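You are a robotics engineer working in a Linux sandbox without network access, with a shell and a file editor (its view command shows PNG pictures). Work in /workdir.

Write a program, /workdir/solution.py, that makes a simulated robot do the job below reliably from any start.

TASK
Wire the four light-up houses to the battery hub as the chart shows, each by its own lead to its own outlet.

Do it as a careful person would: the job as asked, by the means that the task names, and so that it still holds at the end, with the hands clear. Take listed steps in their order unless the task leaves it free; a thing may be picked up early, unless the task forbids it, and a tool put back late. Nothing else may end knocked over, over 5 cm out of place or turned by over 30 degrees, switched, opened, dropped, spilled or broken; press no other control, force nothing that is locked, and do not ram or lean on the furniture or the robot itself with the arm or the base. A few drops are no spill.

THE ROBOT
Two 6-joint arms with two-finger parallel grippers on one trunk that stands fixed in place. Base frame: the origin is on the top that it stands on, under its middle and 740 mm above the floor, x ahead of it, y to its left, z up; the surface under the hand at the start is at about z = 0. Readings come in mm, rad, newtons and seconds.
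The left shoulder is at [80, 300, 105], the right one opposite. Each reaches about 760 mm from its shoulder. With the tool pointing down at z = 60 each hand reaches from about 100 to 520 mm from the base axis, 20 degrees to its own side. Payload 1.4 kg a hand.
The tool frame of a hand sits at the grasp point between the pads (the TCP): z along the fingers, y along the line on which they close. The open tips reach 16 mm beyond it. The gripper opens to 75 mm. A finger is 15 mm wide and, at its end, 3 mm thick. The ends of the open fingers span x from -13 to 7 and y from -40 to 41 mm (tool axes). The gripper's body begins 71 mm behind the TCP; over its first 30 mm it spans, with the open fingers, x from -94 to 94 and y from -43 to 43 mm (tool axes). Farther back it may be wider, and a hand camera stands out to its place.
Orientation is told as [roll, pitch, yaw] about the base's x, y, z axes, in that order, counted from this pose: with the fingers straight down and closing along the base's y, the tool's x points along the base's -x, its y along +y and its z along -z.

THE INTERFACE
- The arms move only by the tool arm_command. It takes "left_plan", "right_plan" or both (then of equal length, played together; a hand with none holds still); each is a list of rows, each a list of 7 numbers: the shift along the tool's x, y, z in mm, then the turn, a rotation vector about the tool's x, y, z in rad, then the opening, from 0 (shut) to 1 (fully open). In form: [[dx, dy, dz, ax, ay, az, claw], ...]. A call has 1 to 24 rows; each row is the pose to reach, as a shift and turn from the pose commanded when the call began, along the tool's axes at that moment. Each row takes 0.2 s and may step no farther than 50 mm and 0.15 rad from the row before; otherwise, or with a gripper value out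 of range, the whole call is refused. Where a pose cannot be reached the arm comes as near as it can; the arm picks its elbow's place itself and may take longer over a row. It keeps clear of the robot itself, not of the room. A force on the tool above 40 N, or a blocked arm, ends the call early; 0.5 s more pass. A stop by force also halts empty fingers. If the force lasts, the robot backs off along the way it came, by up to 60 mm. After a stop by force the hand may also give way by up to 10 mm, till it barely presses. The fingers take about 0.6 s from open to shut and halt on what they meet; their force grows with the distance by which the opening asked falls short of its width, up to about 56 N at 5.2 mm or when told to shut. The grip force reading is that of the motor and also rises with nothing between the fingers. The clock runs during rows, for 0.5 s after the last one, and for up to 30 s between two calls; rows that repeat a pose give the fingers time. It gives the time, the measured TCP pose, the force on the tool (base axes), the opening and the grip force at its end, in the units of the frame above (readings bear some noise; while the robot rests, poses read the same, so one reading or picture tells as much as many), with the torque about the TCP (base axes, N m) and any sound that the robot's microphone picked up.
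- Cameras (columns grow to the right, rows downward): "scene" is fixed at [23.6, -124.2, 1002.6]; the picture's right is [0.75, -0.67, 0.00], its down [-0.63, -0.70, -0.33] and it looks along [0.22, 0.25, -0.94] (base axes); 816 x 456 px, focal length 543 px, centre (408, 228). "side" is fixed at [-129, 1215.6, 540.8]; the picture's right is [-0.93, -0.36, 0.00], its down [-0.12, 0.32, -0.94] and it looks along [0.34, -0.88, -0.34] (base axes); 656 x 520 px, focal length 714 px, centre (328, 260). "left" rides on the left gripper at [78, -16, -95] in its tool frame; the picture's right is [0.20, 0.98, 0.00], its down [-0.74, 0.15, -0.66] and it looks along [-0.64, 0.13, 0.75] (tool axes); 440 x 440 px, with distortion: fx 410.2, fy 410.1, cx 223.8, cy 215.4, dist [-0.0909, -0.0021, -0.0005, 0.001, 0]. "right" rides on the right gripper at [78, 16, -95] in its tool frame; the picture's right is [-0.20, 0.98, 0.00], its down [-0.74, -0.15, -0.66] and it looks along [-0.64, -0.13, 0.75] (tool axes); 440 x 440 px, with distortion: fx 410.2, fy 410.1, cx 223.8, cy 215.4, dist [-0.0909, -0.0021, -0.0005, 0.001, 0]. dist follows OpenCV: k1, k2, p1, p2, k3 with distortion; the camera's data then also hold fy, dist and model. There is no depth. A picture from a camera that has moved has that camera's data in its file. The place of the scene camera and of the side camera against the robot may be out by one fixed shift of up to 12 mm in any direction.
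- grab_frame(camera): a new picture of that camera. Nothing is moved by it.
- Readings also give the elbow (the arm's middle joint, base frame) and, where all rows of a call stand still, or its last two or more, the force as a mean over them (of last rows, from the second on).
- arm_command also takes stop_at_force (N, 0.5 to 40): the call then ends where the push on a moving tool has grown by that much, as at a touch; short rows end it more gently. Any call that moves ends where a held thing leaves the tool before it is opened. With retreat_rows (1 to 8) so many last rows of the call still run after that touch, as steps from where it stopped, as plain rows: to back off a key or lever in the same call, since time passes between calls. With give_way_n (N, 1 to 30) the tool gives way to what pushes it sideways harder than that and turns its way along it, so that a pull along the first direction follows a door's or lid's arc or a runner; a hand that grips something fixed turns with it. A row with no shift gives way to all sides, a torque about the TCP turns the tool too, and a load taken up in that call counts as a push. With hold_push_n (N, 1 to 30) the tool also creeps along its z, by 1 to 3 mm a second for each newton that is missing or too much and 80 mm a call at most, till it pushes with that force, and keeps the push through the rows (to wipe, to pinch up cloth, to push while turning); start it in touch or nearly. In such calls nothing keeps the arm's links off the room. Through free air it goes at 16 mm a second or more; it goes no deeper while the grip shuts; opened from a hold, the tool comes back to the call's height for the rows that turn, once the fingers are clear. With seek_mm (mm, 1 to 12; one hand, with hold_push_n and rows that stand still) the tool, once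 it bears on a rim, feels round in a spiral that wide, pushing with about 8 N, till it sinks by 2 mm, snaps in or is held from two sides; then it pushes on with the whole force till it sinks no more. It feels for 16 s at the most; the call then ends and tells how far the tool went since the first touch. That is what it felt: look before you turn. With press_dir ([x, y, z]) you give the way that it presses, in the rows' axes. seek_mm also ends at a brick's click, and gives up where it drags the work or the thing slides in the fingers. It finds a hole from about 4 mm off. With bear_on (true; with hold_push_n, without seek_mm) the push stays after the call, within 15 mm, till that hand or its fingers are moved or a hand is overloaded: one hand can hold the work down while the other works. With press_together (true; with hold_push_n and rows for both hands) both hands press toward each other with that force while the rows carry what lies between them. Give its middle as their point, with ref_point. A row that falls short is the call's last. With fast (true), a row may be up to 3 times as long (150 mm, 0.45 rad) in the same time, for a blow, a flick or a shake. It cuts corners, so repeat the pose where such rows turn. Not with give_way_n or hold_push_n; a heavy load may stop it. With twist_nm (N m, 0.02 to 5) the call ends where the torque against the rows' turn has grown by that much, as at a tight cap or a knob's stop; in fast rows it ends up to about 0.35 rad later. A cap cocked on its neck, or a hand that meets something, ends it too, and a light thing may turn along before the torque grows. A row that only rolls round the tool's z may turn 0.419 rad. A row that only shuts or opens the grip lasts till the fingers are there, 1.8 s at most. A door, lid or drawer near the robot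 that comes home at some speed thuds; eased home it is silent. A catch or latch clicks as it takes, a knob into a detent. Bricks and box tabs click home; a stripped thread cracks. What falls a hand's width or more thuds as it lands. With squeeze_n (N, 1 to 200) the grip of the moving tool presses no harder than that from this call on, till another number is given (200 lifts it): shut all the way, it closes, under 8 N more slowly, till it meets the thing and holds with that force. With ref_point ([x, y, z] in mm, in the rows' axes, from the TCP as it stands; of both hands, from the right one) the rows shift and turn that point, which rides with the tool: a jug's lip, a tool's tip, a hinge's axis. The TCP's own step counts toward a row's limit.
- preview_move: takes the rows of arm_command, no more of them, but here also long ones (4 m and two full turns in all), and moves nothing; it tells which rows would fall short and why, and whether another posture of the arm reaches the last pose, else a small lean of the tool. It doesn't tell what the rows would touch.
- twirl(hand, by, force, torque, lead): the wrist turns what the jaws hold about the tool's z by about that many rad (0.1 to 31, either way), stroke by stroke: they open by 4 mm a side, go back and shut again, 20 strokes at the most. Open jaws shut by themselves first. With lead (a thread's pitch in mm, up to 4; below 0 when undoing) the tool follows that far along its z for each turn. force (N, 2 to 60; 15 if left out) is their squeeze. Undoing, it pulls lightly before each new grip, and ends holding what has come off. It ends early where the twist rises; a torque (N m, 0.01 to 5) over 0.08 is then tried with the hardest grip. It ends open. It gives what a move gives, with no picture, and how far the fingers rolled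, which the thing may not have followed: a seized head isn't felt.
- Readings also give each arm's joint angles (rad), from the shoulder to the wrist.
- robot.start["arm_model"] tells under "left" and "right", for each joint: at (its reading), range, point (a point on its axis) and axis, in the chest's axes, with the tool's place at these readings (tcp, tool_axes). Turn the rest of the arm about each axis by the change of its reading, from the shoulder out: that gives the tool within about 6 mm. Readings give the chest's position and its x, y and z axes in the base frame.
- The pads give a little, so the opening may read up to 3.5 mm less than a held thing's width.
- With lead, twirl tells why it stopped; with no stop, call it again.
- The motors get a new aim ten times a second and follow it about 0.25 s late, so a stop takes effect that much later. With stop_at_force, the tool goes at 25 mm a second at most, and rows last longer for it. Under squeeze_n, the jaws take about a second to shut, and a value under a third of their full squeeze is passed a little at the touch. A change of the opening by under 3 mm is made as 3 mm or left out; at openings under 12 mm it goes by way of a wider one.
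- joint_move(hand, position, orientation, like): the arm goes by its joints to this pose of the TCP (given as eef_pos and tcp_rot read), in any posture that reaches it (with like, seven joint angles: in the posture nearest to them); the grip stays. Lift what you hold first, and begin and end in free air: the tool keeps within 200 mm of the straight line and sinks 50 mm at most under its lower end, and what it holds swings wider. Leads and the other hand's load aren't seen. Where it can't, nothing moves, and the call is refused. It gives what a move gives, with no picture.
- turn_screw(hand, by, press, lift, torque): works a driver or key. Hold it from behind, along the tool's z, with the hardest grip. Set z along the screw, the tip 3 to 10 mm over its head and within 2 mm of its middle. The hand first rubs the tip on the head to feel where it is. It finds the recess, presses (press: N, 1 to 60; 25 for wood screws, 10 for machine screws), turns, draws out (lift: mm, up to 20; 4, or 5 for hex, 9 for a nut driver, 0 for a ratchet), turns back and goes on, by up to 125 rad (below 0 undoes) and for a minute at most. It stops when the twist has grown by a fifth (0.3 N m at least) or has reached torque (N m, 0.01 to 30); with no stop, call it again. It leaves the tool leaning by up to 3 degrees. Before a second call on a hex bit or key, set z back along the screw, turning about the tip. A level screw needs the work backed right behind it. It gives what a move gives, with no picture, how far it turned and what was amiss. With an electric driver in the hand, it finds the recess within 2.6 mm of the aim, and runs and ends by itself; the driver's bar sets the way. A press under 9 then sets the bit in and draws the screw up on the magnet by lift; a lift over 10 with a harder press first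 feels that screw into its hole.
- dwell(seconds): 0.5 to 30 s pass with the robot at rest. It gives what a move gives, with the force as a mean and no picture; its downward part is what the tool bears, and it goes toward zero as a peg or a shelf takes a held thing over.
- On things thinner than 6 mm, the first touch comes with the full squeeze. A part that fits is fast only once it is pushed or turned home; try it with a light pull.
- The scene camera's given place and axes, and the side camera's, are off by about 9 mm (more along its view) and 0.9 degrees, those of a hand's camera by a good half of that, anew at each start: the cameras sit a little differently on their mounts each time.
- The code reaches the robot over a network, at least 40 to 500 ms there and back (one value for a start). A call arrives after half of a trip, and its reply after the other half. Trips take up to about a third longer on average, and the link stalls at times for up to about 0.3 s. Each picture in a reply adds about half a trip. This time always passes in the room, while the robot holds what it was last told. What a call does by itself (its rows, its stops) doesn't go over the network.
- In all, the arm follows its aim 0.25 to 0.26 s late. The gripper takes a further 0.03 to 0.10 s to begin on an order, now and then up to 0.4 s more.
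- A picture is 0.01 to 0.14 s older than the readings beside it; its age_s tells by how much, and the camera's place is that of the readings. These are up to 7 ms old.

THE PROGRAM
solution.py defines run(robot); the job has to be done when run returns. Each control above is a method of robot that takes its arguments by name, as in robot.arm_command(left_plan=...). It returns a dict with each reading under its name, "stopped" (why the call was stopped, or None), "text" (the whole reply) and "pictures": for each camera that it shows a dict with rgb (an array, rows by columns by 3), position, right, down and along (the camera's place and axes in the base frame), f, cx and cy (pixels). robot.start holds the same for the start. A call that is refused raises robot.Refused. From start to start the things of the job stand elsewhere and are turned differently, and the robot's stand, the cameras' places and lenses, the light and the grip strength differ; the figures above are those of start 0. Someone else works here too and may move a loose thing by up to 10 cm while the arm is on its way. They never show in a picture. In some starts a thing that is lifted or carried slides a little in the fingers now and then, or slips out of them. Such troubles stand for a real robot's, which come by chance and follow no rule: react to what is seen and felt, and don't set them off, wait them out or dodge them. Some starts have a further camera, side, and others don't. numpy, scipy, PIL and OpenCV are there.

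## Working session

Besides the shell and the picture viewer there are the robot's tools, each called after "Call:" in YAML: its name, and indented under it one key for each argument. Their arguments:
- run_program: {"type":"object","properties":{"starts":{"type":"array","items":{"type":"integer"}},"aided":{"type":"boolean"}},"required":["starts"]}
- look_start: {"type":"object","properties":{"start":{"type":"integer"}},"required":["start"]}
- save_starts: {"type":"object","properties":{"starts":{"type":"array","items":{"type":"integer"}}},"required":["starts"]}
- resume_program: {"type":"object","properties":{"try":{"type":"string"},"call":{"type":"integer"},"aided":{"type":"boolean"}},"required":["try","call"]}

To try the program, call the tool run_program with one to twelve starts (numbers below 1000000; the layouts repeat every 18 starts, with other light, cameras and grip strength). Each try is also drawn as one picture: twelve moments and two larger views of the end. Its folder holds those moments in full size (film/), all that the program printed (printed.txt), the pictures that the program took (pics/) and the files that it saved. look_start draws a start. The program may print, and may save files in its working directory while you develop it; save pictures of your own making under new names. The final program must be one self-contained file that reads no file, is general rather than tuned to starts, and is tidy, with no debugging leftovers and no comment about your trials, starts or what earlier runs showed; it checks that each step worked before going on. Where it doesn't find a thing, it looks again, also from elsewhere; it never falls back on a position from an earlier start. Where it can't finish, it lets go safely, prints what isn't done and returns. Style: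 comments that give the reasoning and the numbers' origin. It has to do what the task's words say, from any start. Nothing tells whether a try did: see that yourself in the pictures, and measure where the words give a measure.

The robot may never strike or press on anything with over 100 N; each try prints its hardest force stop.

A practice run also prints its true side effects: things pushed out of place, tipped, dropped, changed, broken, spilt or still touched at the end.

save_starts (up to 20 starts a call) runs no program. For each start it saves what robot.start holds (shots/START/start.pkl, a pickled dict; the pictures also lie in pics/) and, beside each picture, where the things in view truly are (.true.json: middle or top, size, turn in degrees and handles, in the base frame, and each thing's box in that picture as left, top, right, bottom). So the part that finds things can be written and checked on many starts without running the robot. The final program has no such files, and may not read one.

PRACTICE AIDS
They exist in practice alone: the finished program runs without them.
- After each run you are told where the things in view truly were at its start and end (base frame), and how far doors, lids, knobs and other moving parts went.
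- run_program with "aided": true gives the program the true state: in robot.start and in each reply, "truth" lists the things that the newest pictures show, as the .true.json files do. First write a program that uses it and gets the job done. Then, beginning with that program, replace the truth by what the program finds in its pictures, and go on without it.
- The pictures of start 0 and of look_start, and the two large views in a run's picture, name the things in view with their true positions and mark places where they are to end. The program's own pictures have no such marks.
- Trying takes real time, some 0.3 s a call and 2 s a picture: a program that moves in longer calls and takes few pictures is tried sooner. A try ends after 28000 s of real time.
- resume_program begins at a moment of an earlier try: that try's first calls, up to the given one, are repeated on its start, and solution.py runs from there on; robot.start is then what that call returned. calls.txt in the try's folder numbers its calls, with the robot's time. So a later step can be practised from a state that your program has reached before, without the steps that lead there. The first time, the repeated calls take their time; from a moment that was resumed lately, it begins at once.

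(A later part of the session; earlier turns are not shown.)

```bash
cd /workdir && cat parts/e_arm.py parts/f_room.py
```

```text
# ---------------------------------------------------------------- the arms

class Trouble(Exception):
    """A step did not work; it may be tried again."""


def hand_pose(p, heading, tilt):
    """The fingers point down and, by tilt, ahead; the camera is behind them."""
    return Pose(p, rot(Z * heading) @ rot(-Y * tilt) @ TOOL_DOWN)


class Kinematics:
    """The six real joints of an arm (the model's third is a dummy)."""
    USED = [0, 1, 3, 4, 5, 6]

    def __init__(self, start, side):
        model = start["arm_model"][side]
        chest = Pose(start["chest position"], Rotation.from_matrix(np.array(start["chest axes"]).T).as_matrix())
        self.home, self.range = (np.array(model[k])[self.USED] for k in ("at", "range"))
        self.points = chest.at(np.array(model["point"])[self.USED])
        self.axes = np.array(model["axis"])[self.USED] @ chest.R.T
        self.axes /= np.linalg.norm(self.axes, axis=1, keepdims=True)
        self.tool = chest @ Pose(model["tcp"], Rotation.from_matrix(np.array(model["tool_axes"]).T).as_matrix())
        self.base = self.points[0] * [1, 1, 0]

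    def bearing(self, point):
        return float(np.arctan2(point[1] - self.base[1], point[0] - self.base[0]))

    def forward(self, q):
        """The tool's pose and its Jacobian."""
        link, points, axes = Pose(), [], []
        for point, axis, angle in zip(self.points, self.axes, q - self.home):
            points.append(link.at(point))
            axes.append(link.R @ axis)
            turn = rot(axis * angle)
            link = link @ Pose(point - turn @ point, turn)
        tool = link @ self.tool
        return tool, np.vstack([np.cross(axes, tool.p - np.array(points)).T, np.array(axes).T])

    def solve(self, goal, q=None):
        """Joint angles for a pose, and how far (rad) they keep from the joints'
        ends and from a stretched elbow; below 0 if it is out of reach."""
        if q is None:
            q = self.home.copy()
            q[0] += (self.bearing(goal.p) - self.bearing(self.tool.p)) * self.axes[0, 2]
            q[5] += wrap(np.arctan2(-goal.R[0, 1], goal.R[1, 1]) - self.bearing(goal.p)) * self.axes[5, 2]
        for _ in range(16):
            tool, jacobian = self.forward(q)
            miss = np.r_[(goal.p - tool.p) / 200, rotvec(goal.R @ tool.R.T)]
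            if abs(miss).max() < 5e-5:
                # The elbow is straight at 0.24 rad.
                return q, min((q - self.range[:, 0]).min(), (self.range[:, 1] - q).min(), q[2] - 0.45)
            jacobian[:3] /= 200
            step = np.linalg.solve(jacobian.T @ jacobian + 2e-4 * np.eye(6), jacobian.T @ miss)
            q = q + step * min(1, 0.4 / (abs(step).max() + 1e-9))
        return q, -1.0

    def route(self, start, q, goal, speed):
        """Joint angles row by row, easing in and out. The TCP goes straight; the
        hand turns as its joints would, so never through the roll's dead sector."""
        end, room = self.solve(goal, q if norm(rotvec(goal.R @ start.R.T)) < 0.5 else None)
        if room < 0.02:
            raise Trouble("a pose is out of reach")
        # A radian counts as the 250 mm from the wrist to the fingertips.
        length = max(norm(goal.p - start.p), 250 * abs(end - q).max())
        count = int(np.ceil(max(1.5 * length / (0.2 * speed), 0.55 * length ** 0.5, 1)))
        route = [q]
        for share in (1 - np.cos(np.pi * np.arange(1, count + 1) / count)) / 2:
            between = q + share * (end - q)
            step, room = self.solve(Pose(start.toward(goal, share).p, self.forward(between)[0].R), between)
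            if room < 0 and share > 0.2:
                raise Trouble("the way is out of reach")
            route.append(step if room >= 0 else between)
        return np.array(route)


class Arm:
    """Moves one arm. Its joints are springs with dry friction: each stops short
    of its aim by a lag that depends on the way it turns. The aim is led by that
    lag, and the lag is learnt from the readings as the arm goes."""
    # Measured by turning each joint to and fro, and by pressing on a plinth.
    LAG = np.array([[-8, -24, -20, -16, -14, -15], [8, 18, 14, 16, 14, 15]]) / 1000
    STIFFNESS = np.array([80, 80, 80, 10, 10, 10]) * 1000.0     # N mm / rad

    def __init__(self, robot, side):
        self.robot, self.side = robot, side
        self.kin = Kinematics(robot.start, side)
        self.lag = self.LAG.copy()
        self.take(robot.start)
        self.aim = self.pose            # the pose last commanded
        self.opening = 75.0             # the opening last commanded
        self.mount = self.pose.inv() @ camera_pose(robot.start["pictures"][side])
        self.eye = find_camera(robot.start["pictures"][side], self.mount, self.width)

    def find_camera(self):
        self.eye = find_camera(self.robot.grab_frame(camera=self.side)["pictures"][self.side], self.mount, self.width)

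    def take(self, reading):
        place, turn, joints, self.width = (reading[f"{self.side}_{name}"] for name in
                                           ("eef_pos", "tcp_rot", "joint angles", "grip_width"))
        self.pose = Pose(place, Rotation.from_euler("xyz", turn).as_matrix() @ TOOL_DOWN)
        self.q = self.kin.solve(self.pose, np.array(joints)[self.kin.USED])[0]

    def play(self, aims, opening=None):
        """Sends these aims as rows, with more between where a step is too long."""
        self.opening = self.opening if opening is None else opening
        rows, last = [], self.aim
        for aim in aims:
            count = int(max(norm(aim.p - last.p) / 48, norm(rotvec(aim.R @ last.R.T)) / 0.14)) + 1
            rows += [last.toward(aim, (k + 1) / count) for k in range(count)]
            last = aim
        for first in range(0, len(rows), 24):
            part = rows[first:first + 24]
            steps = [self.aim.inv() @ aim for aim in part]
            plan = [[float(v) for v in (*s.p, *rotvec(s.R), self.opening / 75)] for s in steps]
            try:
                reading = self.robot.arm_command(**{f"{self.side}_plan": plan})
            except self.robot.Refused as refusal:
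                raise Trouble(f"a move was refused: {refusal}") from None
            self.take(reading)
            self.aim = part[-1]
            short = [reading[k] for k in reading if k.startswith(f"{self.side} hand")]
            if reading["stopped"] or short:
                self.aim = self.pose
                raise Trouble(f"the {self.side} arm was held up: {reading['stopped'] or short[0]}")

    def fingers(self, opening):
        self.play([self.aim] * 5, opening)

    def lead(self, turn):
        """How far ahead to aim each joint for this turn; a joint that is to stay
        is aimed at the middle of its slack, where it does not creep."""
        way = np.where(abs(turn) > 0.0008, np.sign(turn), 0)
        return self.lag.mean(axis=0) + 0.9 * way * (self.lag[1] - self.lag[0]) / 2

    def move(self, goal, speed=200, opening=None, learn=True):
        route = self.kin.route(self.pose, self.q, goal, speed)
        turns = [route[min(k + 2, len(route) - 1)] - route[max(k - 3, 0)] for k in range(1, len(route))]
        if norm(route[-1] - route[0]) < 0.15:
            turns = [route[-1] - route[0]] * len(turns)
        low, high = self.kin.range.T
        aims = [np.clip(q + self.lead(turn), low + 0.01, high - 0.01) for q, turn in zip(route[1:], turns)]
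        self.play([self.kin.forward(q)[0] for q in aims + aims[-1:]], opening)
        if learn:
            lags = (aims[-1] - self.q - 0.1 * self.lag.mean(axis=0)) / 0.9
            for joint in np.flatnonzero(abs(turns[-1]) > 0.0008):
                way = int(turns[-1][joint] > 0)
                usual = self.LAG[way, joint]
                self.lag[way, joint] += 0.6 * (np.clip(lags[joint], usual - 0.02, usual + 0.02) - self.lag[way, joint])

    def bent(self, goal, force, point, since):
        """The aim at which the soft joints, coming from the angles since, put the
        hand at the goal and press with this force at this point."""
        q = self.kin.solve(goal, self.q)[0]
        load = self.kin.forward(q)[1].T @ np.r_[force, np.cross(point - goal.p, force)]
        return self.kin.forward(q + load / self.STIFFNESS + self.lead(q - since))[0]

    def look(self):
        """A picture from this hand; it also tells where the hand has crept to."""
        picture = self.robot.grab_frame(camera=self.side)["pictures"][self.side]
        self.pose = camera_pose(picture) @ self.mount.inv()
        self.q = self.kin.solve(self.pose, self.q)[0]
        whole = View(picture, self.pose @ self.eye)
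        view = whole.hiding([self.pose.at(part) for part in finger_parts(self.width) + [FINGER_RAILS]], 2)
        view.tool, view.whole = self.pose, whole
        return view

# ---------------------------------------------------------------- what is known of the table

COLOURS = ("red", "yellow", "blue", "white")


class Fixture:
    """The hub or a house."""

    def __init__(self, shape):
        self.shape, self.pose, self.weight = shape, None, 0
        self.front = np.zeros((0, 3))       # colours seen on a house's front

    def blocks(self):
        if self.shape is hub_shape:
            return [(self.pose, (0, -HUB_HALF, 0), (HUB_DEPTH, HUB_HALF, FIXTURE_TOP))]
        return [(self.pose, (0, -PLINTH_HALF, 0), (PLINTH_DEPTH, PLINTH_HALF, FIXTURE_TOP)),
                (self.pose, (FRONT_X, -FRONT_HALF, 0), (PLINTH_DEPTH, FRONT_HALF, EAVES_Z)),
                (self.pose, (FRONT_X, -FRONT_HALF / 2, 0), (PLINTH_DEPTH, FRONT_HALF / 2, RIDGE_Z))]


class Socket:
    def __init__(self, name, fixture, place, colour):
        self.name, self.fixture, self.colour = name, fixture, colour
        self.home = Pose(place - X * PLUG_FRONT)        # a seated plug, in the fixture's frame
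        self.filled = False     # a plug sticks in it
        self.depth = 0.0        # how far its pin is in
        self.checked = False    # seen so since the hands last moved a lead

    @property
    def seat(self):
        return self.fixture.pose @ self.home


class Plug:
    """A plug that lies loose."""

    def __init__(self, colour, pose):
        self.colour, self.pose = colour, pose


class Room:
    # The arms' bases and the pole of the scene camera between them.
    STAND = [(Pose([60, y, 0]), (-50, -50, 0), (50, 50, 150)) for y in (-300, 300)] + [
        (Pose(), (-60, -50, 0), (45, 50, 900))]

    def __init__(self):
        self.hub, self.houses, self.sockets, self.plugs = None, [], [], []
        self.span = (-np.inf, np.inf)       # the stretch of table, in y, that the job takes up
        self.cells = np.array(list(itertools.product(range(100, 481, 5), range(-800, 801, 5), [3])), float)
        self.cords = {colour: np.zeros(len(self.cells)) for colour in COLOURS}

    @property
    def fixtures(self):
        return self.houses + [self.hub] * (self.hub is not None)

    def open_sockets(self, colour):
        return [s for s in self.sockets if s.colour == colour and not s.filled]

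    def loose(self, colour):
        return [p for p in self.plugs if p.colour == colour]

    def before_row(self, points):
        """How far these points lie before the faces with the sockets."""
        faces = np.array(sorted((f.pose.p for f in self.fixtures), key=lambda p: p[1]))
        return np.interp(points[..., 1], faces[:, 1], faces[:, 0]) - points[..., 0]

    def obstacles(self, but=None):
        """A function that gives points' distances from all that a hand must not meet."""
        blocks = self.STAND + [b for f in self.fixtures for b in f.blocks()]
        blocks += [(p.pose, (-23, -PLUG_HALF, -PLUG_HALF), (PIN_TIP, PLUG_HALF, PLUG_HALF))
                   for p in self.plugs if p is not but]
        blocks += [(s.seat, (-35, -PLUG_HALF, -SOCKET_Z), (PLUG_FRONT, PLUG_HALF, PLUG_HALF))
                   for s in self.sockets if s.filled and s is not but]
        if np.isfinite(self.span).all():
            # Other things stand beyond the row's ends, none higher than a house's eaves.
            blocks += [(Pose(Y * self.span[0]), (120, -900, 0), (900, 0, EAVES_Z)),
                       (Pose(Y * self.span[1]), (120, 0, 0), (900, 900, EAVES_Z)),
                       (self.hub.pose, (110, -900, 0), (300, 900, 400))]       # the chart and the wall
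        low, high = (np.array([b[k] for b in blocks], float) for k in (1, 2))
        axes = np.array([b[0].R for b in blocks])
        centres = np.array([b[0].at(c) for b, c in zip(blocks, (low + high) / 2)])

        def distances(points):
            out = abs((points - centres[:, None]) @ axes) - (high - low)[:, None] / 2
            return (np.linalg.norm(np.maximum(out, 0), axis=2) + np.minimum(out.max(axis=2), 0)).min(axis=0)
        return distances

    @staticmethod
    def plain(view, points):
        """Would a plug that lay at these points show whole and large enough?"""
        points = np.atleast_2d(points)
        near = (points - view.pose.p) @ view.pose.R[:, 2] < view.f[0] / 1.1
        return near & view.sees(points[:, None] + box((-20, -20, 0), (20, 20, 0))[::2]).all(axis=1) & view.sees(points)

    def note(self, view):
        """Brings the loose plugs and the cords up to date from a picture, and
        gives the plugs that it shows."""
        shown = []
        depth = (self.cells - view.pose.p) @ view.pose.R[:, 2]
        seen = view.sees(self.cells) & (depth > 50) & (depth < 400) & (self.before_row(self.cells) > 15)
        uv = view.project(self.cells[seen])
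        for colour in COLOURS:
            if seen.any():
                self.cords[colour][seen] = sample(cv2.dilate(view.likeness(colour), np.ones((5, 5))), uv)
            wanted = len(self.open_sockets(colour)) if self.sockets else 2
            found = [f for f in find_plugs(view, colour) if self.may_be_loose(f, colour)] if wanted else []
            found.sort(key=lambda fit: -fit.rating)
            old, new = self.loose(colour), []
            for fit in found[:wanted]:
                plug = min(old, key=lambda p: norm(p.pose.p - fit.pose.p), default=None)
                if plug is not None and norm(plug.pose.p - fit.pose.p) < 28:
                    old.remove(plug)
                else:
                    plug = Plug(colour, None)
                plug.pose = fit.pose
                new.append(plug)
            shown += new
            new += [p for p in old if not self.plain(view, p.pose.p)[0]]
            self.plugs = [p for p in self.plugs if p.colour != colour] + new[:wanted]
            log("   note", colour, [(f.pose.p.round(), round(np.degrees(f.pose.heading)), round(f.rating, 2), f.count) for f in found], when=found)
        return shown

    def may_be_loose(self, fit, colour):
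        """Whole plugs rate over 0.8, bits of white things up to 0.7; plugs in sockets lie higher."""
        place = fit.pose.p
        return (fit.rating > (0.72 if colour == "white" else 0.6) and fit.count > 30 and self.before_row(place) > 0
                and self.span[0] - 60 < place[1] < self.span[1] + 60
                and not any(s.filled and s.colour == colour and norm((s.seat.p - place) * [0.6, 1, 1]) < 18
                            for s in self.sockets))


# ---------------------------------------------------------------- getting about

class Hands:
    """Both arms; one works while the other waits out of its way."""
    TRAVEL_Z = 85       # a held plug clears the plinths, and has not far to fall

    def __init__(self, robot, room):
        self.room, self.arms = room, [Arm(robot, side) for side in ("left", "right")]
        self.busy = None

    def clearance(self, arm, opening, but=None):
        """A function that gives a pose's clearance; the hand may truly be turned
        by some degrees about its fingertips."""
        points, distances = hand_points(arm.mount, opening), self.room.obstacles(but)
        doubt = 0.04 * np.linalg.norm(points - Z * 16, axis=1)
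        return lambda pose: float((distances(pose.at(points)) - doubt).min())

    def way(self, arm, goal, opening, but=None):
        """The stops on the shortest clear way to a pose, or None."""
        clearance = self.clearance(arm, max(opening, arm.width), but)
        needed = min(8, clearance(arm.pose), clearance(goal)) - 2
        lowest = self.TRAVEL_Z if norm((goal.p - arm.pose.p)[:2]) > 60 else 0

        def by_ways(pose):
            shifts = {(dx, 0, max(0, z - pose.p[2])) for dx in (0, -70, 70) for z in (lowest, 135, 185)}
            return [pose.moved(shift) for shift in sorted(shifts) if arm.kin.solve(pose.moved(shift))[1] > 0.02] or [pose]

        def clear(stops):
            q = arm.q
            for a, b in zip([arm.pose] + stops, stops):
                try:
                    route = arm.kin.route(a, q, b, 200)
                except Trouble:
                    return False
                q = route[-1]
                if any(clearance(arm.kin.forward(step)[0]) < needed for step in route):
                    return False
            return True

        middle = [[], [hand_pose(arm.kin.base + [270, 0, 150], 0, 0.3)]]
        ways = [[a] * (norm(a.p - arm.pose.p) > 5) + m + [b] * (norm(b.p - goal.p) > 5) + [goal]
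                for a, m, b in itertools.product(by_ways(arm.pose), middle, by_ways(goal))]
        ways.sort(key=lambda stops: sum(norm(a.p - b.p) + 10 for a, b in zip([arm.pose] + stops, stops)))
        return next((stops for stops in ways[:60] if clear(stops)), None)

    def travel(self, arm, goal, opening=None, but=None):
        """Takes a hand to a pose, first parking the other."""
        if self.busy not in (None, arm):
            self.park(self.busy)
        opening = arm.opening if opening is None else opening
        stops = self.way(arm, goal, opening, but)
        if stops is None:
            raise Trouble(f"no clear way for the {arm.side} hand")
        self.busy = arm
        for stop in stops:
            arm.move(stop, opening=opening)
        log("  travel", arm.side, len(stops), "legs to", goal.p.round(), "miss", (arm.pose.p - goal.p).round(1))

    def park(self, arm):
        """High over its own side of the table."""
        out = np.sign(arm.kin.base[1])
        self.travel(arm, hand_pose(arm.kin.base + [230, 80 * out, 190], 0.3 * out, 0.35))
        self.busy = None

    def look_at(self, point, distance=250, tilts=(0.15, 0.3, 0.0, 0.45), heading=None, turn=0.0, above=0.33, opening=75):
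        """A view with this point above the picture's middle (by that tangent), where
        the fingers don't hide it; along the heading if there is one, else along the arm."""
        options = []
        for arm, (rank, tilt), aside in itertools.product(self.arms, enumerate(tilts), np.arange(-6, 7) / 4):
            if heading is None or abs(aside) < 0.8:
                axes = hand_pose(point, turn + aside + (arm.kin.bearing(point) if heading is None else heading), tilt).R
                ray = arm.eye.R @ [0, -above, 1] / np.hypot(above, 1)
                pose = Pose(point - axes @ (arm.eye.p + distance * ray), axes)
                cost = 0.4 * rank + abs(aside) * (1 if heading is None else 3) + 1.2 * (arm is not self.busy)
                options.append((cost, arm, pose))
        clearances = {arm: self.clearance(arm, opening) for arm in self.arms}
        for _, arm, pose in sorted(options, key=lambda option: option[0]):
            if clearances[arm](pose) > 10 and arm.kin.solve(pose)[1] > 0.05 and self.way(arm, pose, opening):
                self.travel(arm, pose, opening)
                return arm.look()
        return None
```

```bash
cd /workdir && cat parts/g_survey.py; cat dev/x_debug.py dev/build.py dev/ed.py dev/brief.sh dev/sheet.py dev/lib.py
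```

```text
# ---------------------------------------------------------------- the survey

def tones(view, points):
    """The colours at those of the points that are seen, as logs against the table."""
    uv = view.project(points[view.sees(points)])
    return np.stack([sample(m, uv) for m in (view.red, view.blue, view.light)], -1) if len(uv) else np.zeros((0, 3))


def set_level(view, pose):
    """A fixture stands level on the table, so any tilt is the wrist's misreading:
    turns the view back about the tool, and gives the fixture's pose in it."""
    turn = rot(np.cross(pose.R[:, 2], Z))
    mend = Pose(view.tool.p - turn @ view.tool.p, turn)
    mend = mend.moved(-Z * (mend @ pose).p[2])
    view.pose = mend @ view.pose
    return level((mend @ pose).p, (mend @ pose).heading)


def note_fixtures(room, view, place):
    """Looks for the hub and the houses round a place; true fits have a support
    over 0.8, false ones under 0.5."""
    guesses = [Pose(place * [1, 1, 0] + Y * y) for y in (-80, -40, 0, 40, 80)]
    fits = [(fit, shape) for shape in (hub_shape, house_shape) for fit in search(view, shape, guesses, (-0.14, 0, 0.14))
            if fit.support > 0.7 and fit.count > 70 and fit.shares.get(0, 0) > 0.5]
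    fits.sort(key=lambda pair: -pair[0].count)
    log(" row", place, [(s.__name__[:3], f.pose.p.round(), round(f.support, 2), f.count) for f, s in fits])
    if fits:
        before = view.pose
        set_level(view, fits[0][0].pose)
        mend = view.pose @ before.inv()
    for fit, shape in fits:
        pose = mend @ fit.pose
        if shape is hub_shape:
            fixture = room.hub = room.hub or Fixture(shape)
        else:
            known = [h for h in room.houses if norm(h.pose.p - pose.p) < 45]
            fixture = known[0] if known else Fixture(shape)
            room.houses += [] if known else [fixture]
            fixture.front = np.vstack([fixture.front, tones(view, pose.at(patch(X * FRONT_X, 0, 84, 30, 28, 15)))])
        if fit.count * fit.support > fixture.weight:
            fixture.pose, fixture.weight = level(pose.p * [1, 1, 0], pose.heading), fit.count * fit.support


def find_fixtures(hands, room):
    """Sweeps the far side of the table, first to the left, then to the right,
    and again along other lines until the hub and four houses are seen."""
    def complete():
        return room.hub is not None and len(room.houses) == 4

    def look(place):
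        view = hands.look_at(place, 245, (0.15, 0.3, 0.45), heading=0, above=0.12)
        if view:
            note_fixtures(room, view, place)
            views.append(view)

    views = []
    # The hands can plug in up to x = 480 or so; a look takes in 100 mm to either side.
    for x, first in ((430, 300), (400, 250), (460, 250), (430, 275)):
        for ys in (range(first, 801, 100), range(first - 100, -701, -100)):
            for y in ys:
                if not complete() and min([abs(f.pose.p[1] - y) for f in room.fixtures] or [0]) < 260:
                    look(np.array([x, y, SOCKET_Z]))
    if not complete():
        raise Trouble("the hub and four houses were not all found")
    for fixture in room.fixtures:
        if fixture.weight < 130 or (fixture is not room.hub and len(fixture.front) < 120):
            look(fixture.pose.at(Z * SOCKET_Z))
    places = np.array([f.pose.p for f in room.fixtures])
    room.span = (places[:, 1].min() - 115, places[:, 1].max() + 115)
    # The wrist misreads headings by up to 0.12 rad; the line of the row tells them better.
    heading = -np.arctan(np.polyfit(places[:, 1], places[:, 0], 1)[0])
    for fixture in room.fixtures:
        if abs(fixture.pose.heading - heading) < 0.15:
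            fixture.pose = level(fixture.pose.p, heading)
    for view in views:
        room.note(view)
    log("fixtures", [(f.pose.p.round(), round(np.degrees(f.pose.heading), 1), round(f.weight), len(f.front), f.front.mean(0).round(2) if len(f.front) else 0) for f in room.fixtures])


def best_match(scores):
    """The column for each row, each used once, and its lead over the next best match."""
    totals = sorted((sum(scores[k, c] for k, c in enumerate(order)), order)
                    for order in itertools.permutations(range(4)))
    return totals[-1][1], totals[-1][0] - totals[-2][0]


def read_row(view, row, houses):
    """How well a row of the chart fits each house, each colour and each number;
    all zero where its field is hidden."""
    icon, name, bar, square = (row.at(patch(0, *field, 9)) for field in (CHART_ICON, CHART_NAME, CHART_BAR, CHART_SQUARE))
    scores = np.zeros((3, 4))
    if view.sees(icon).mean() > 0.6 and view.sees(name).mean() > 0.3:
        # Against the table, the paper round the name is a little redder and lighter.
        tone = tones(view, icon).mean(axis=0) - np.median(tones(view, name), axis=0) + [0.15, -0.05, 0.5]
        scores[0] = [-np.sum(((tone - house.front.mean(axis=0)) * [2, 2, 1]) ** 2) for house in houses]
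    if view.sees(bar).mean() > 0.3:
        scores[1] = [sample(view.likeness(c), view.project(bar[view.sees(bar)])).mean() for c in COLOURS]
    if view.sees(square).all():
        scores[2] = [fit_shape(view, lambda v, p, lines=lines: [lines(v, p)], row, spread_of([0.7] * 3 + [0.01] * 3),
                               (2, 2)).support for lines in CHART_DIGITS.values()]
    return scores


def read_chart(hands, room):
    """Reads which house takes which lead and which outlet, looking from more
    places until each of the three columns is beyond doubt."""
    chart = room.hub.pose @ Pose([210, -170, 90], rot(Y * 0.5))
    scores = np.zeros((4, 3, 4))
    for along, turn in ((180, 0), (180, 0), (60, 0), (220, -0.3), (150, 0.3), (300, 0), (-50, 0), (220, 0.3)):
        view = hands.look_at(chart.at([0, along, 75]), 500, (0.7, 0.8, 0.6), room.hub.pose.heading, turn, 0.22, 0)
        fits = view and search(view, chart_shape, [chart.moved(Y * y) for y in range(-160, 161, 80)])
        log(" chart", fits and (fits[0].pose.p.round(), round(fits[0].support, 2), fits[0].count))
        # Shifted by one row, the fit's support is 0.8 at the most.
        if not fits or fits[0].support < 0.87 or fits[0].count < 150:
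            continue
        chart = fits[0].pose
        view = view.hiding([pose.at(box(low, high)) for house in room.houses for pose, low, high in house.blocks()], 3)
        scores += [read_row(view, chart @ Pose(row), room.houses) for row in CHART_ROWS]
        (houses, colours, numbers), leads = zip(*(best_match(scores[:, k]) for k in range(3)))
        log("  ", houses, colours, numbers, np.round(leads, 2))
        if min(leads) > 0.3:
            for house, colour, number in zip(houses, colours, numbers):
                house, colour = room.houses[house], COLOURS[colour]
                room.sockets += [Socket(f"outlet {number + 1}", room.hub, outlet(number + 1), colour),
                                 Socket("its house", house, Z * SOCKET_Z, colour)]
                print(f"{colour} lead: outlet {number + 1} to the house at y = {house.pose.p[1]:.0f}")
            return
    raise Trouble("the chart could not be read")


def hunt(hands, room, colour, near=None, turn=0.0):
    """Looks over the table, first where this lead was last seen, until all its
    loose plugs are known. Tells whether they are."""
    spots = room.cells[(room.cells[:, :2] % 20 == 0).all(axis=1)] + Z * 4.5
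    spots = spots[(room.before_row(spots) > 8) & (spots[:, 1] > room.span[0] - 40) & (spots[:, 1] < room.span[1] + 40)]
    middle = room.hub.pose.at([-150, 50, 0])
    while len(room.loose(colour)) < len(room.open_sockets(colour)):
        if not len(spots):
            return False
        hints = [p.pose.p for p in room.loose(colour)] or [middle]
        cord = room.cells[room.cords[colour] > 0.6]
        apart = np.linalg.norm(spots[:, None] - spots, axis=2)
        worth = np.exp(-np.linalg.norm(spots - (hints[0] if near is None else near), axis=1) / 120)
        if len(cord) and near is None:
            worth += 0.5 * np.exp(-np.linalg.norm(spots[:, None] - cord, axis=2).min(axis=1) / 60)
        best = ((apart < 70) @ worth).argmax() if near is None else worth.argmax()
        view = hands.look_at(spots[best], turn=turn)
        done, near = apart[best] < 30, None
        log(" hunt", colour, spots[best], view is not None)
        if view:
            room.note(view)
            done |= room.plain(view, spots)
        spots = spots[~done]
    return True
import pickle,time
np.set_printoptions(suppress=True,precision=2,linewidth=250)
LOG=open('log.txt','w');CLOCK=[0.0];NV=[0];VF=open('views.pkl','wb')
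def log(*a,when=True):
    if when:
        s=' '.join(str(x) for x in a).replace('array','').replace('np.float64','').replace('np.int64','')
        for _ in range(4): s=s.replace('  ]',']').replace('[ ','[').replace(',  ',', ').replace('., ',',').replace('.]',']').replace('([','[').replace('])',']')
        LOG.write(f"{CLOCK[0]:5.0f} v{NV[0]-1:<3} {s}\n");LOG.flush()
def show(p): return f"{p.p.round(1)} {np.degrees(rotvec(p.R)).round(1)}"
_look,_take=Arm.look,Arm.take
def look(self):
    v=_look(self);NV[0]+=1
    pickle.dump((f"{NV[0]-1} {self.side[0]} t{CLOCK[0]:.0f}",v.rgb.clip(0,255).astype(np.uint8),v.pose.p,v.pose.R,v.tool.p,v.tool.R,v.f,v.c,v.dist,float(self.width)),VF);VF.flush()
    return v
def take(self,r):
    CLOCK[0]=r['clock'];_take(self,r)
Arm.look,Arm.take=look,take
import glob,sys,re
s=''.join(open(f).read() for f in sorted(glob.glob('/workdir/parts/*.py')))
if len(sys.argv)==1: s=''.join(l for l in s.splitlines(True) if not re.match(r'\s*log\(',l) and '# DEBUG' not in l)
for f in sys.argv[1:]: s+='\n\n'+open(f).read()
open('/workdir/solution.py','w').write(s.rstrip()+'\n')
compile(s,'solution.py','exec')
def ed(name,*pairs):
    import glob
    p=glob.glob(f'/workdir/parts/{name}*.py')[0];s=open(p).read()
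    for a,b in zip(pairs[::2],pairs[1::2]):
        if isinstance(a,tuple):
            assert s.count(a[0])==1,(name,s.count(a[0]),a[0]);i=s.index(a[0]);j=s.index(a[1],i+1) if a[1] else len(s);s=s[:i]+b+s[j:]
        else:
            assert s.count(a)==1,(name,s.count(a),a);s=s.replace(a,b)
    open(p,'w').write(s)
#!/bin/bash
# brief.sh run [from-time [to-time]]
awk -v a=${2:-0} -v b=${3:-99999} '$1>=a && $1<=b' runs/$1/log.txt | grep -e CHOOSE -e SETBACK -e inspect -e 'lay at' -e 'press:' -e 'pushed [^3]' -e 'pushed 3[^0]' -e NOTE | sed 's/turned False //; s/lean 0 //; s/open 34 //; s/tilt 0.5 //; s/  */ /g' | cut -c1-130 | uniq -f2
exec(open('/workdir/dev/lib.py').read())
run=sys.argv[1];cols=int(sys.argv[2]);size=int(sys.argv[3]);pick=[]
for a in sys.argv[4:]:
    pick+=list(range(int(a.split('-')[0]),int(a.split('-')[1])+1)) if '-' in a else [int(a)]
sheet(run,cols,pick or None,size)
import glob,json,pickle,sys,os,time
for f in sorted(glob.glob('/workdir/parts/*.py')): exec(compile(open(f).read(),f,'exec'))
sys.path.insert(0,'/workdir/dev')
from tile import tile
np.set_printoptions(suppress=True,precision=2,linewidth=170)
def loadpic(f):
    j=json.load(open(f[:-4]+'.json'));j['rgb']=cv2.imread(f)[...,::-1].copy();return j
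def tool_of(r,side): return Pose(r[side+'_eef_pos'],Rotation.from_euler('xyz',r[side+'_tcp_rot']).as_matrix()@TOOL_DOWN)
def draw(view,items,z=2,crop=None,mask=True):
    im=np.clip(view.rgb,0,255).astype(np.uint8)[...,::-1].copy()
    if mask: im[(view.free<.5)&(cv2.dilate(view.free,np.ones((3,3)))>.5)]=(255,128,0)
    pts=[]
    for shape,pose in items:
        f=find_edges(view,shape(view,pose),pose,2)
        if f is None: continue
        P,n,t,tr,g=f;uv=view.project(pose.at(P));pts+=list(zip(uv,(tr>.5)&(abs(((uv-t)*n).sum(1))<1)))
    lo=np.zeros(2,int)
    if crop and pts:
        U=np.array([p[0] for p in pts]);lo=np.maximum(U.min(0)-crop,0).astype(int);hi=(U.max(0)+crop).astype(int);im=im[lo[1]:hi[1],lo[0]:hi[0]]
    im=cv2.resize(im,None,fx=z,fy=z,interpolation=cv2.INTER_CUBIC)
    for q,o in pts: cv2.circle(im,tuple(((q-lo+.5)*z).astype(int).tolist()),1,(0,255,0) if o else (255,0,255),-1)
    return im
def joint_cal(items,make,params,free,iters=4,reach=2.5):
    """items: [view,pose,extra]; refine poses and the shape's parameters together"""
    for it in range(iters):
        H=np.zeros((len(free),len(free)));b=np.zeros(len(free));sup=[]
        for item in items:
            v,pose,ex=item;sh=make(ex,**params);fit=fit_shape(v,sh,pose,spread_of([50,50,50,.1,.1,.1]),(reach,2));item[1]=pose=fit.pose;sup.append(fit.support)
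            P,n,t,tr,g=find_edges(v,sh(v,pose),pose,reach);W=pose.at(P);uv=v.project(W);m=((uv-t)*n).sum(1)
            G=np.stack([((v.project(W+.1*e)-uv)*n).sum(1)/.1 for e in (X,Y,Z)],1);G=np.c_[G,np.cross(W-pose.p,G)]
            D=[]
            for k in free:
                g2=make(ex,**dict(params,**{k:params[k]+.1}))(v,pose);d=np.zeros(len(P))
                for gi,(P2,n2,_) in enumerate(g2):
                    s=g==gi
                    if not s.any() or not len(P2): continue
                    u2=v.project(pose.at(P2));j=(np.linalg.norm(uv[s][:,None]-u2,axis=2)+20*(1-n[s]@n2.T)).argmin(1)
                    d[s]=np.clip(((u2[j]-uv[s])*(n[s]+n2[j])/2).sum(1)/.1,-8,8)
                D.append(d)
            D=np.array(D).T;w=tr/(1+(m/.6)**2);A=G.T@(G*w[:,None])+np.diag([1e-4]*3+[50]*3);B=G.T@(D*w[:,None]);Ai=np.linalg.inv(A)
            H+=D.T@(D*w[:,None])-B.T@Ai@B;b+=D.T@(w*m)-B.T@Ai@(G.T@(w*m))
        st=-np.linalg.solve(H+np.eye(len(free))*.5,b)
        for k,s in zip(free,st): params[k]=round(float(params[k]+np.clip(s,-1,1)),2)
        print(params,'support',np.round(np.mean(sup),3),np.round(np.min(sup),2))
    return params
def load_run(pattern,tag=None):
    out=[]
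    for f in sorted(glob.glob('/workdir/runs/'+pattern+'/pics.pkl')):
        for p in pickle.load(open(f,'rb')):
            p['run']=f.split('/')[-2]
            if tag is None or p['tag']==tag: out.append(p)
    return out
EYES={}
def view_of(p):
    key=(p['run'],p['side']);mount=Pose(*p['mount'])
    if key not in EYES:
        EYES[key]=find_camera(loadpic(f'/workdir/runs/{key[0]}/pics/000_{key[1]}.png'),mount,75.)
        if EYES[key] is None:
            q=[q for q in load_run(p['run'],'finger') if q['side']==p['side']][0];EYES[key]=find_camera(q,mount,q['width']);print('start picture failed',key)
    tool=camera_pose(p)@mount.inv();v=View(p,tool@EYES[key]);v.tool=tool;v.width=p['width']
    w0=v;v=v.hiding([tool.at(q) for q in finger_parts(v.width)+[FINGER_RAILS]],2);v.whole=w0
    return v
COL=['red','yellow','blue','white']
def log(*a,when=True): pass
def raw_views(run):
    f=open(f'/workdir/runs/{run}/views.pkl','rb');out=[]
    while True:
        try: x=pickle.load(f)
        except Exception: return out
        out+=x if isinstance(x,list) else [x]
def load_views(run,pick=None):
    out=[];R=raw_views(run)
    for tag,rgb,cp,cR,tp,tR,f,c,dist,w in (R if pick is None else [R[i] for i in pick if i<len(R)]):
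        v=View(dict(rgb=rgb,f=f[0],fy=f[1],cx=c[0]+.5,cy=c[1]+.5,dist=dist),Pose(cp,cR));v.tool=Pose(tp,tR);v.width=w;v.tag=tag
        w0=v;v=v.hiding([v.tool.at(q) for q in finger_parts(w)+[FINGER_RAILS]],2);v.whole=w0;out.append(v)
    return out
def sheet(run,cols=4,pick=None,size=None):
    V=load_views(run,pick)
    tile([v.rgb.clip(0,255).astype(np.uint8)[...,::-1].copy() for v in V],cols,'/workdir/dev/t.png',size,[v.tag for v in V])
```

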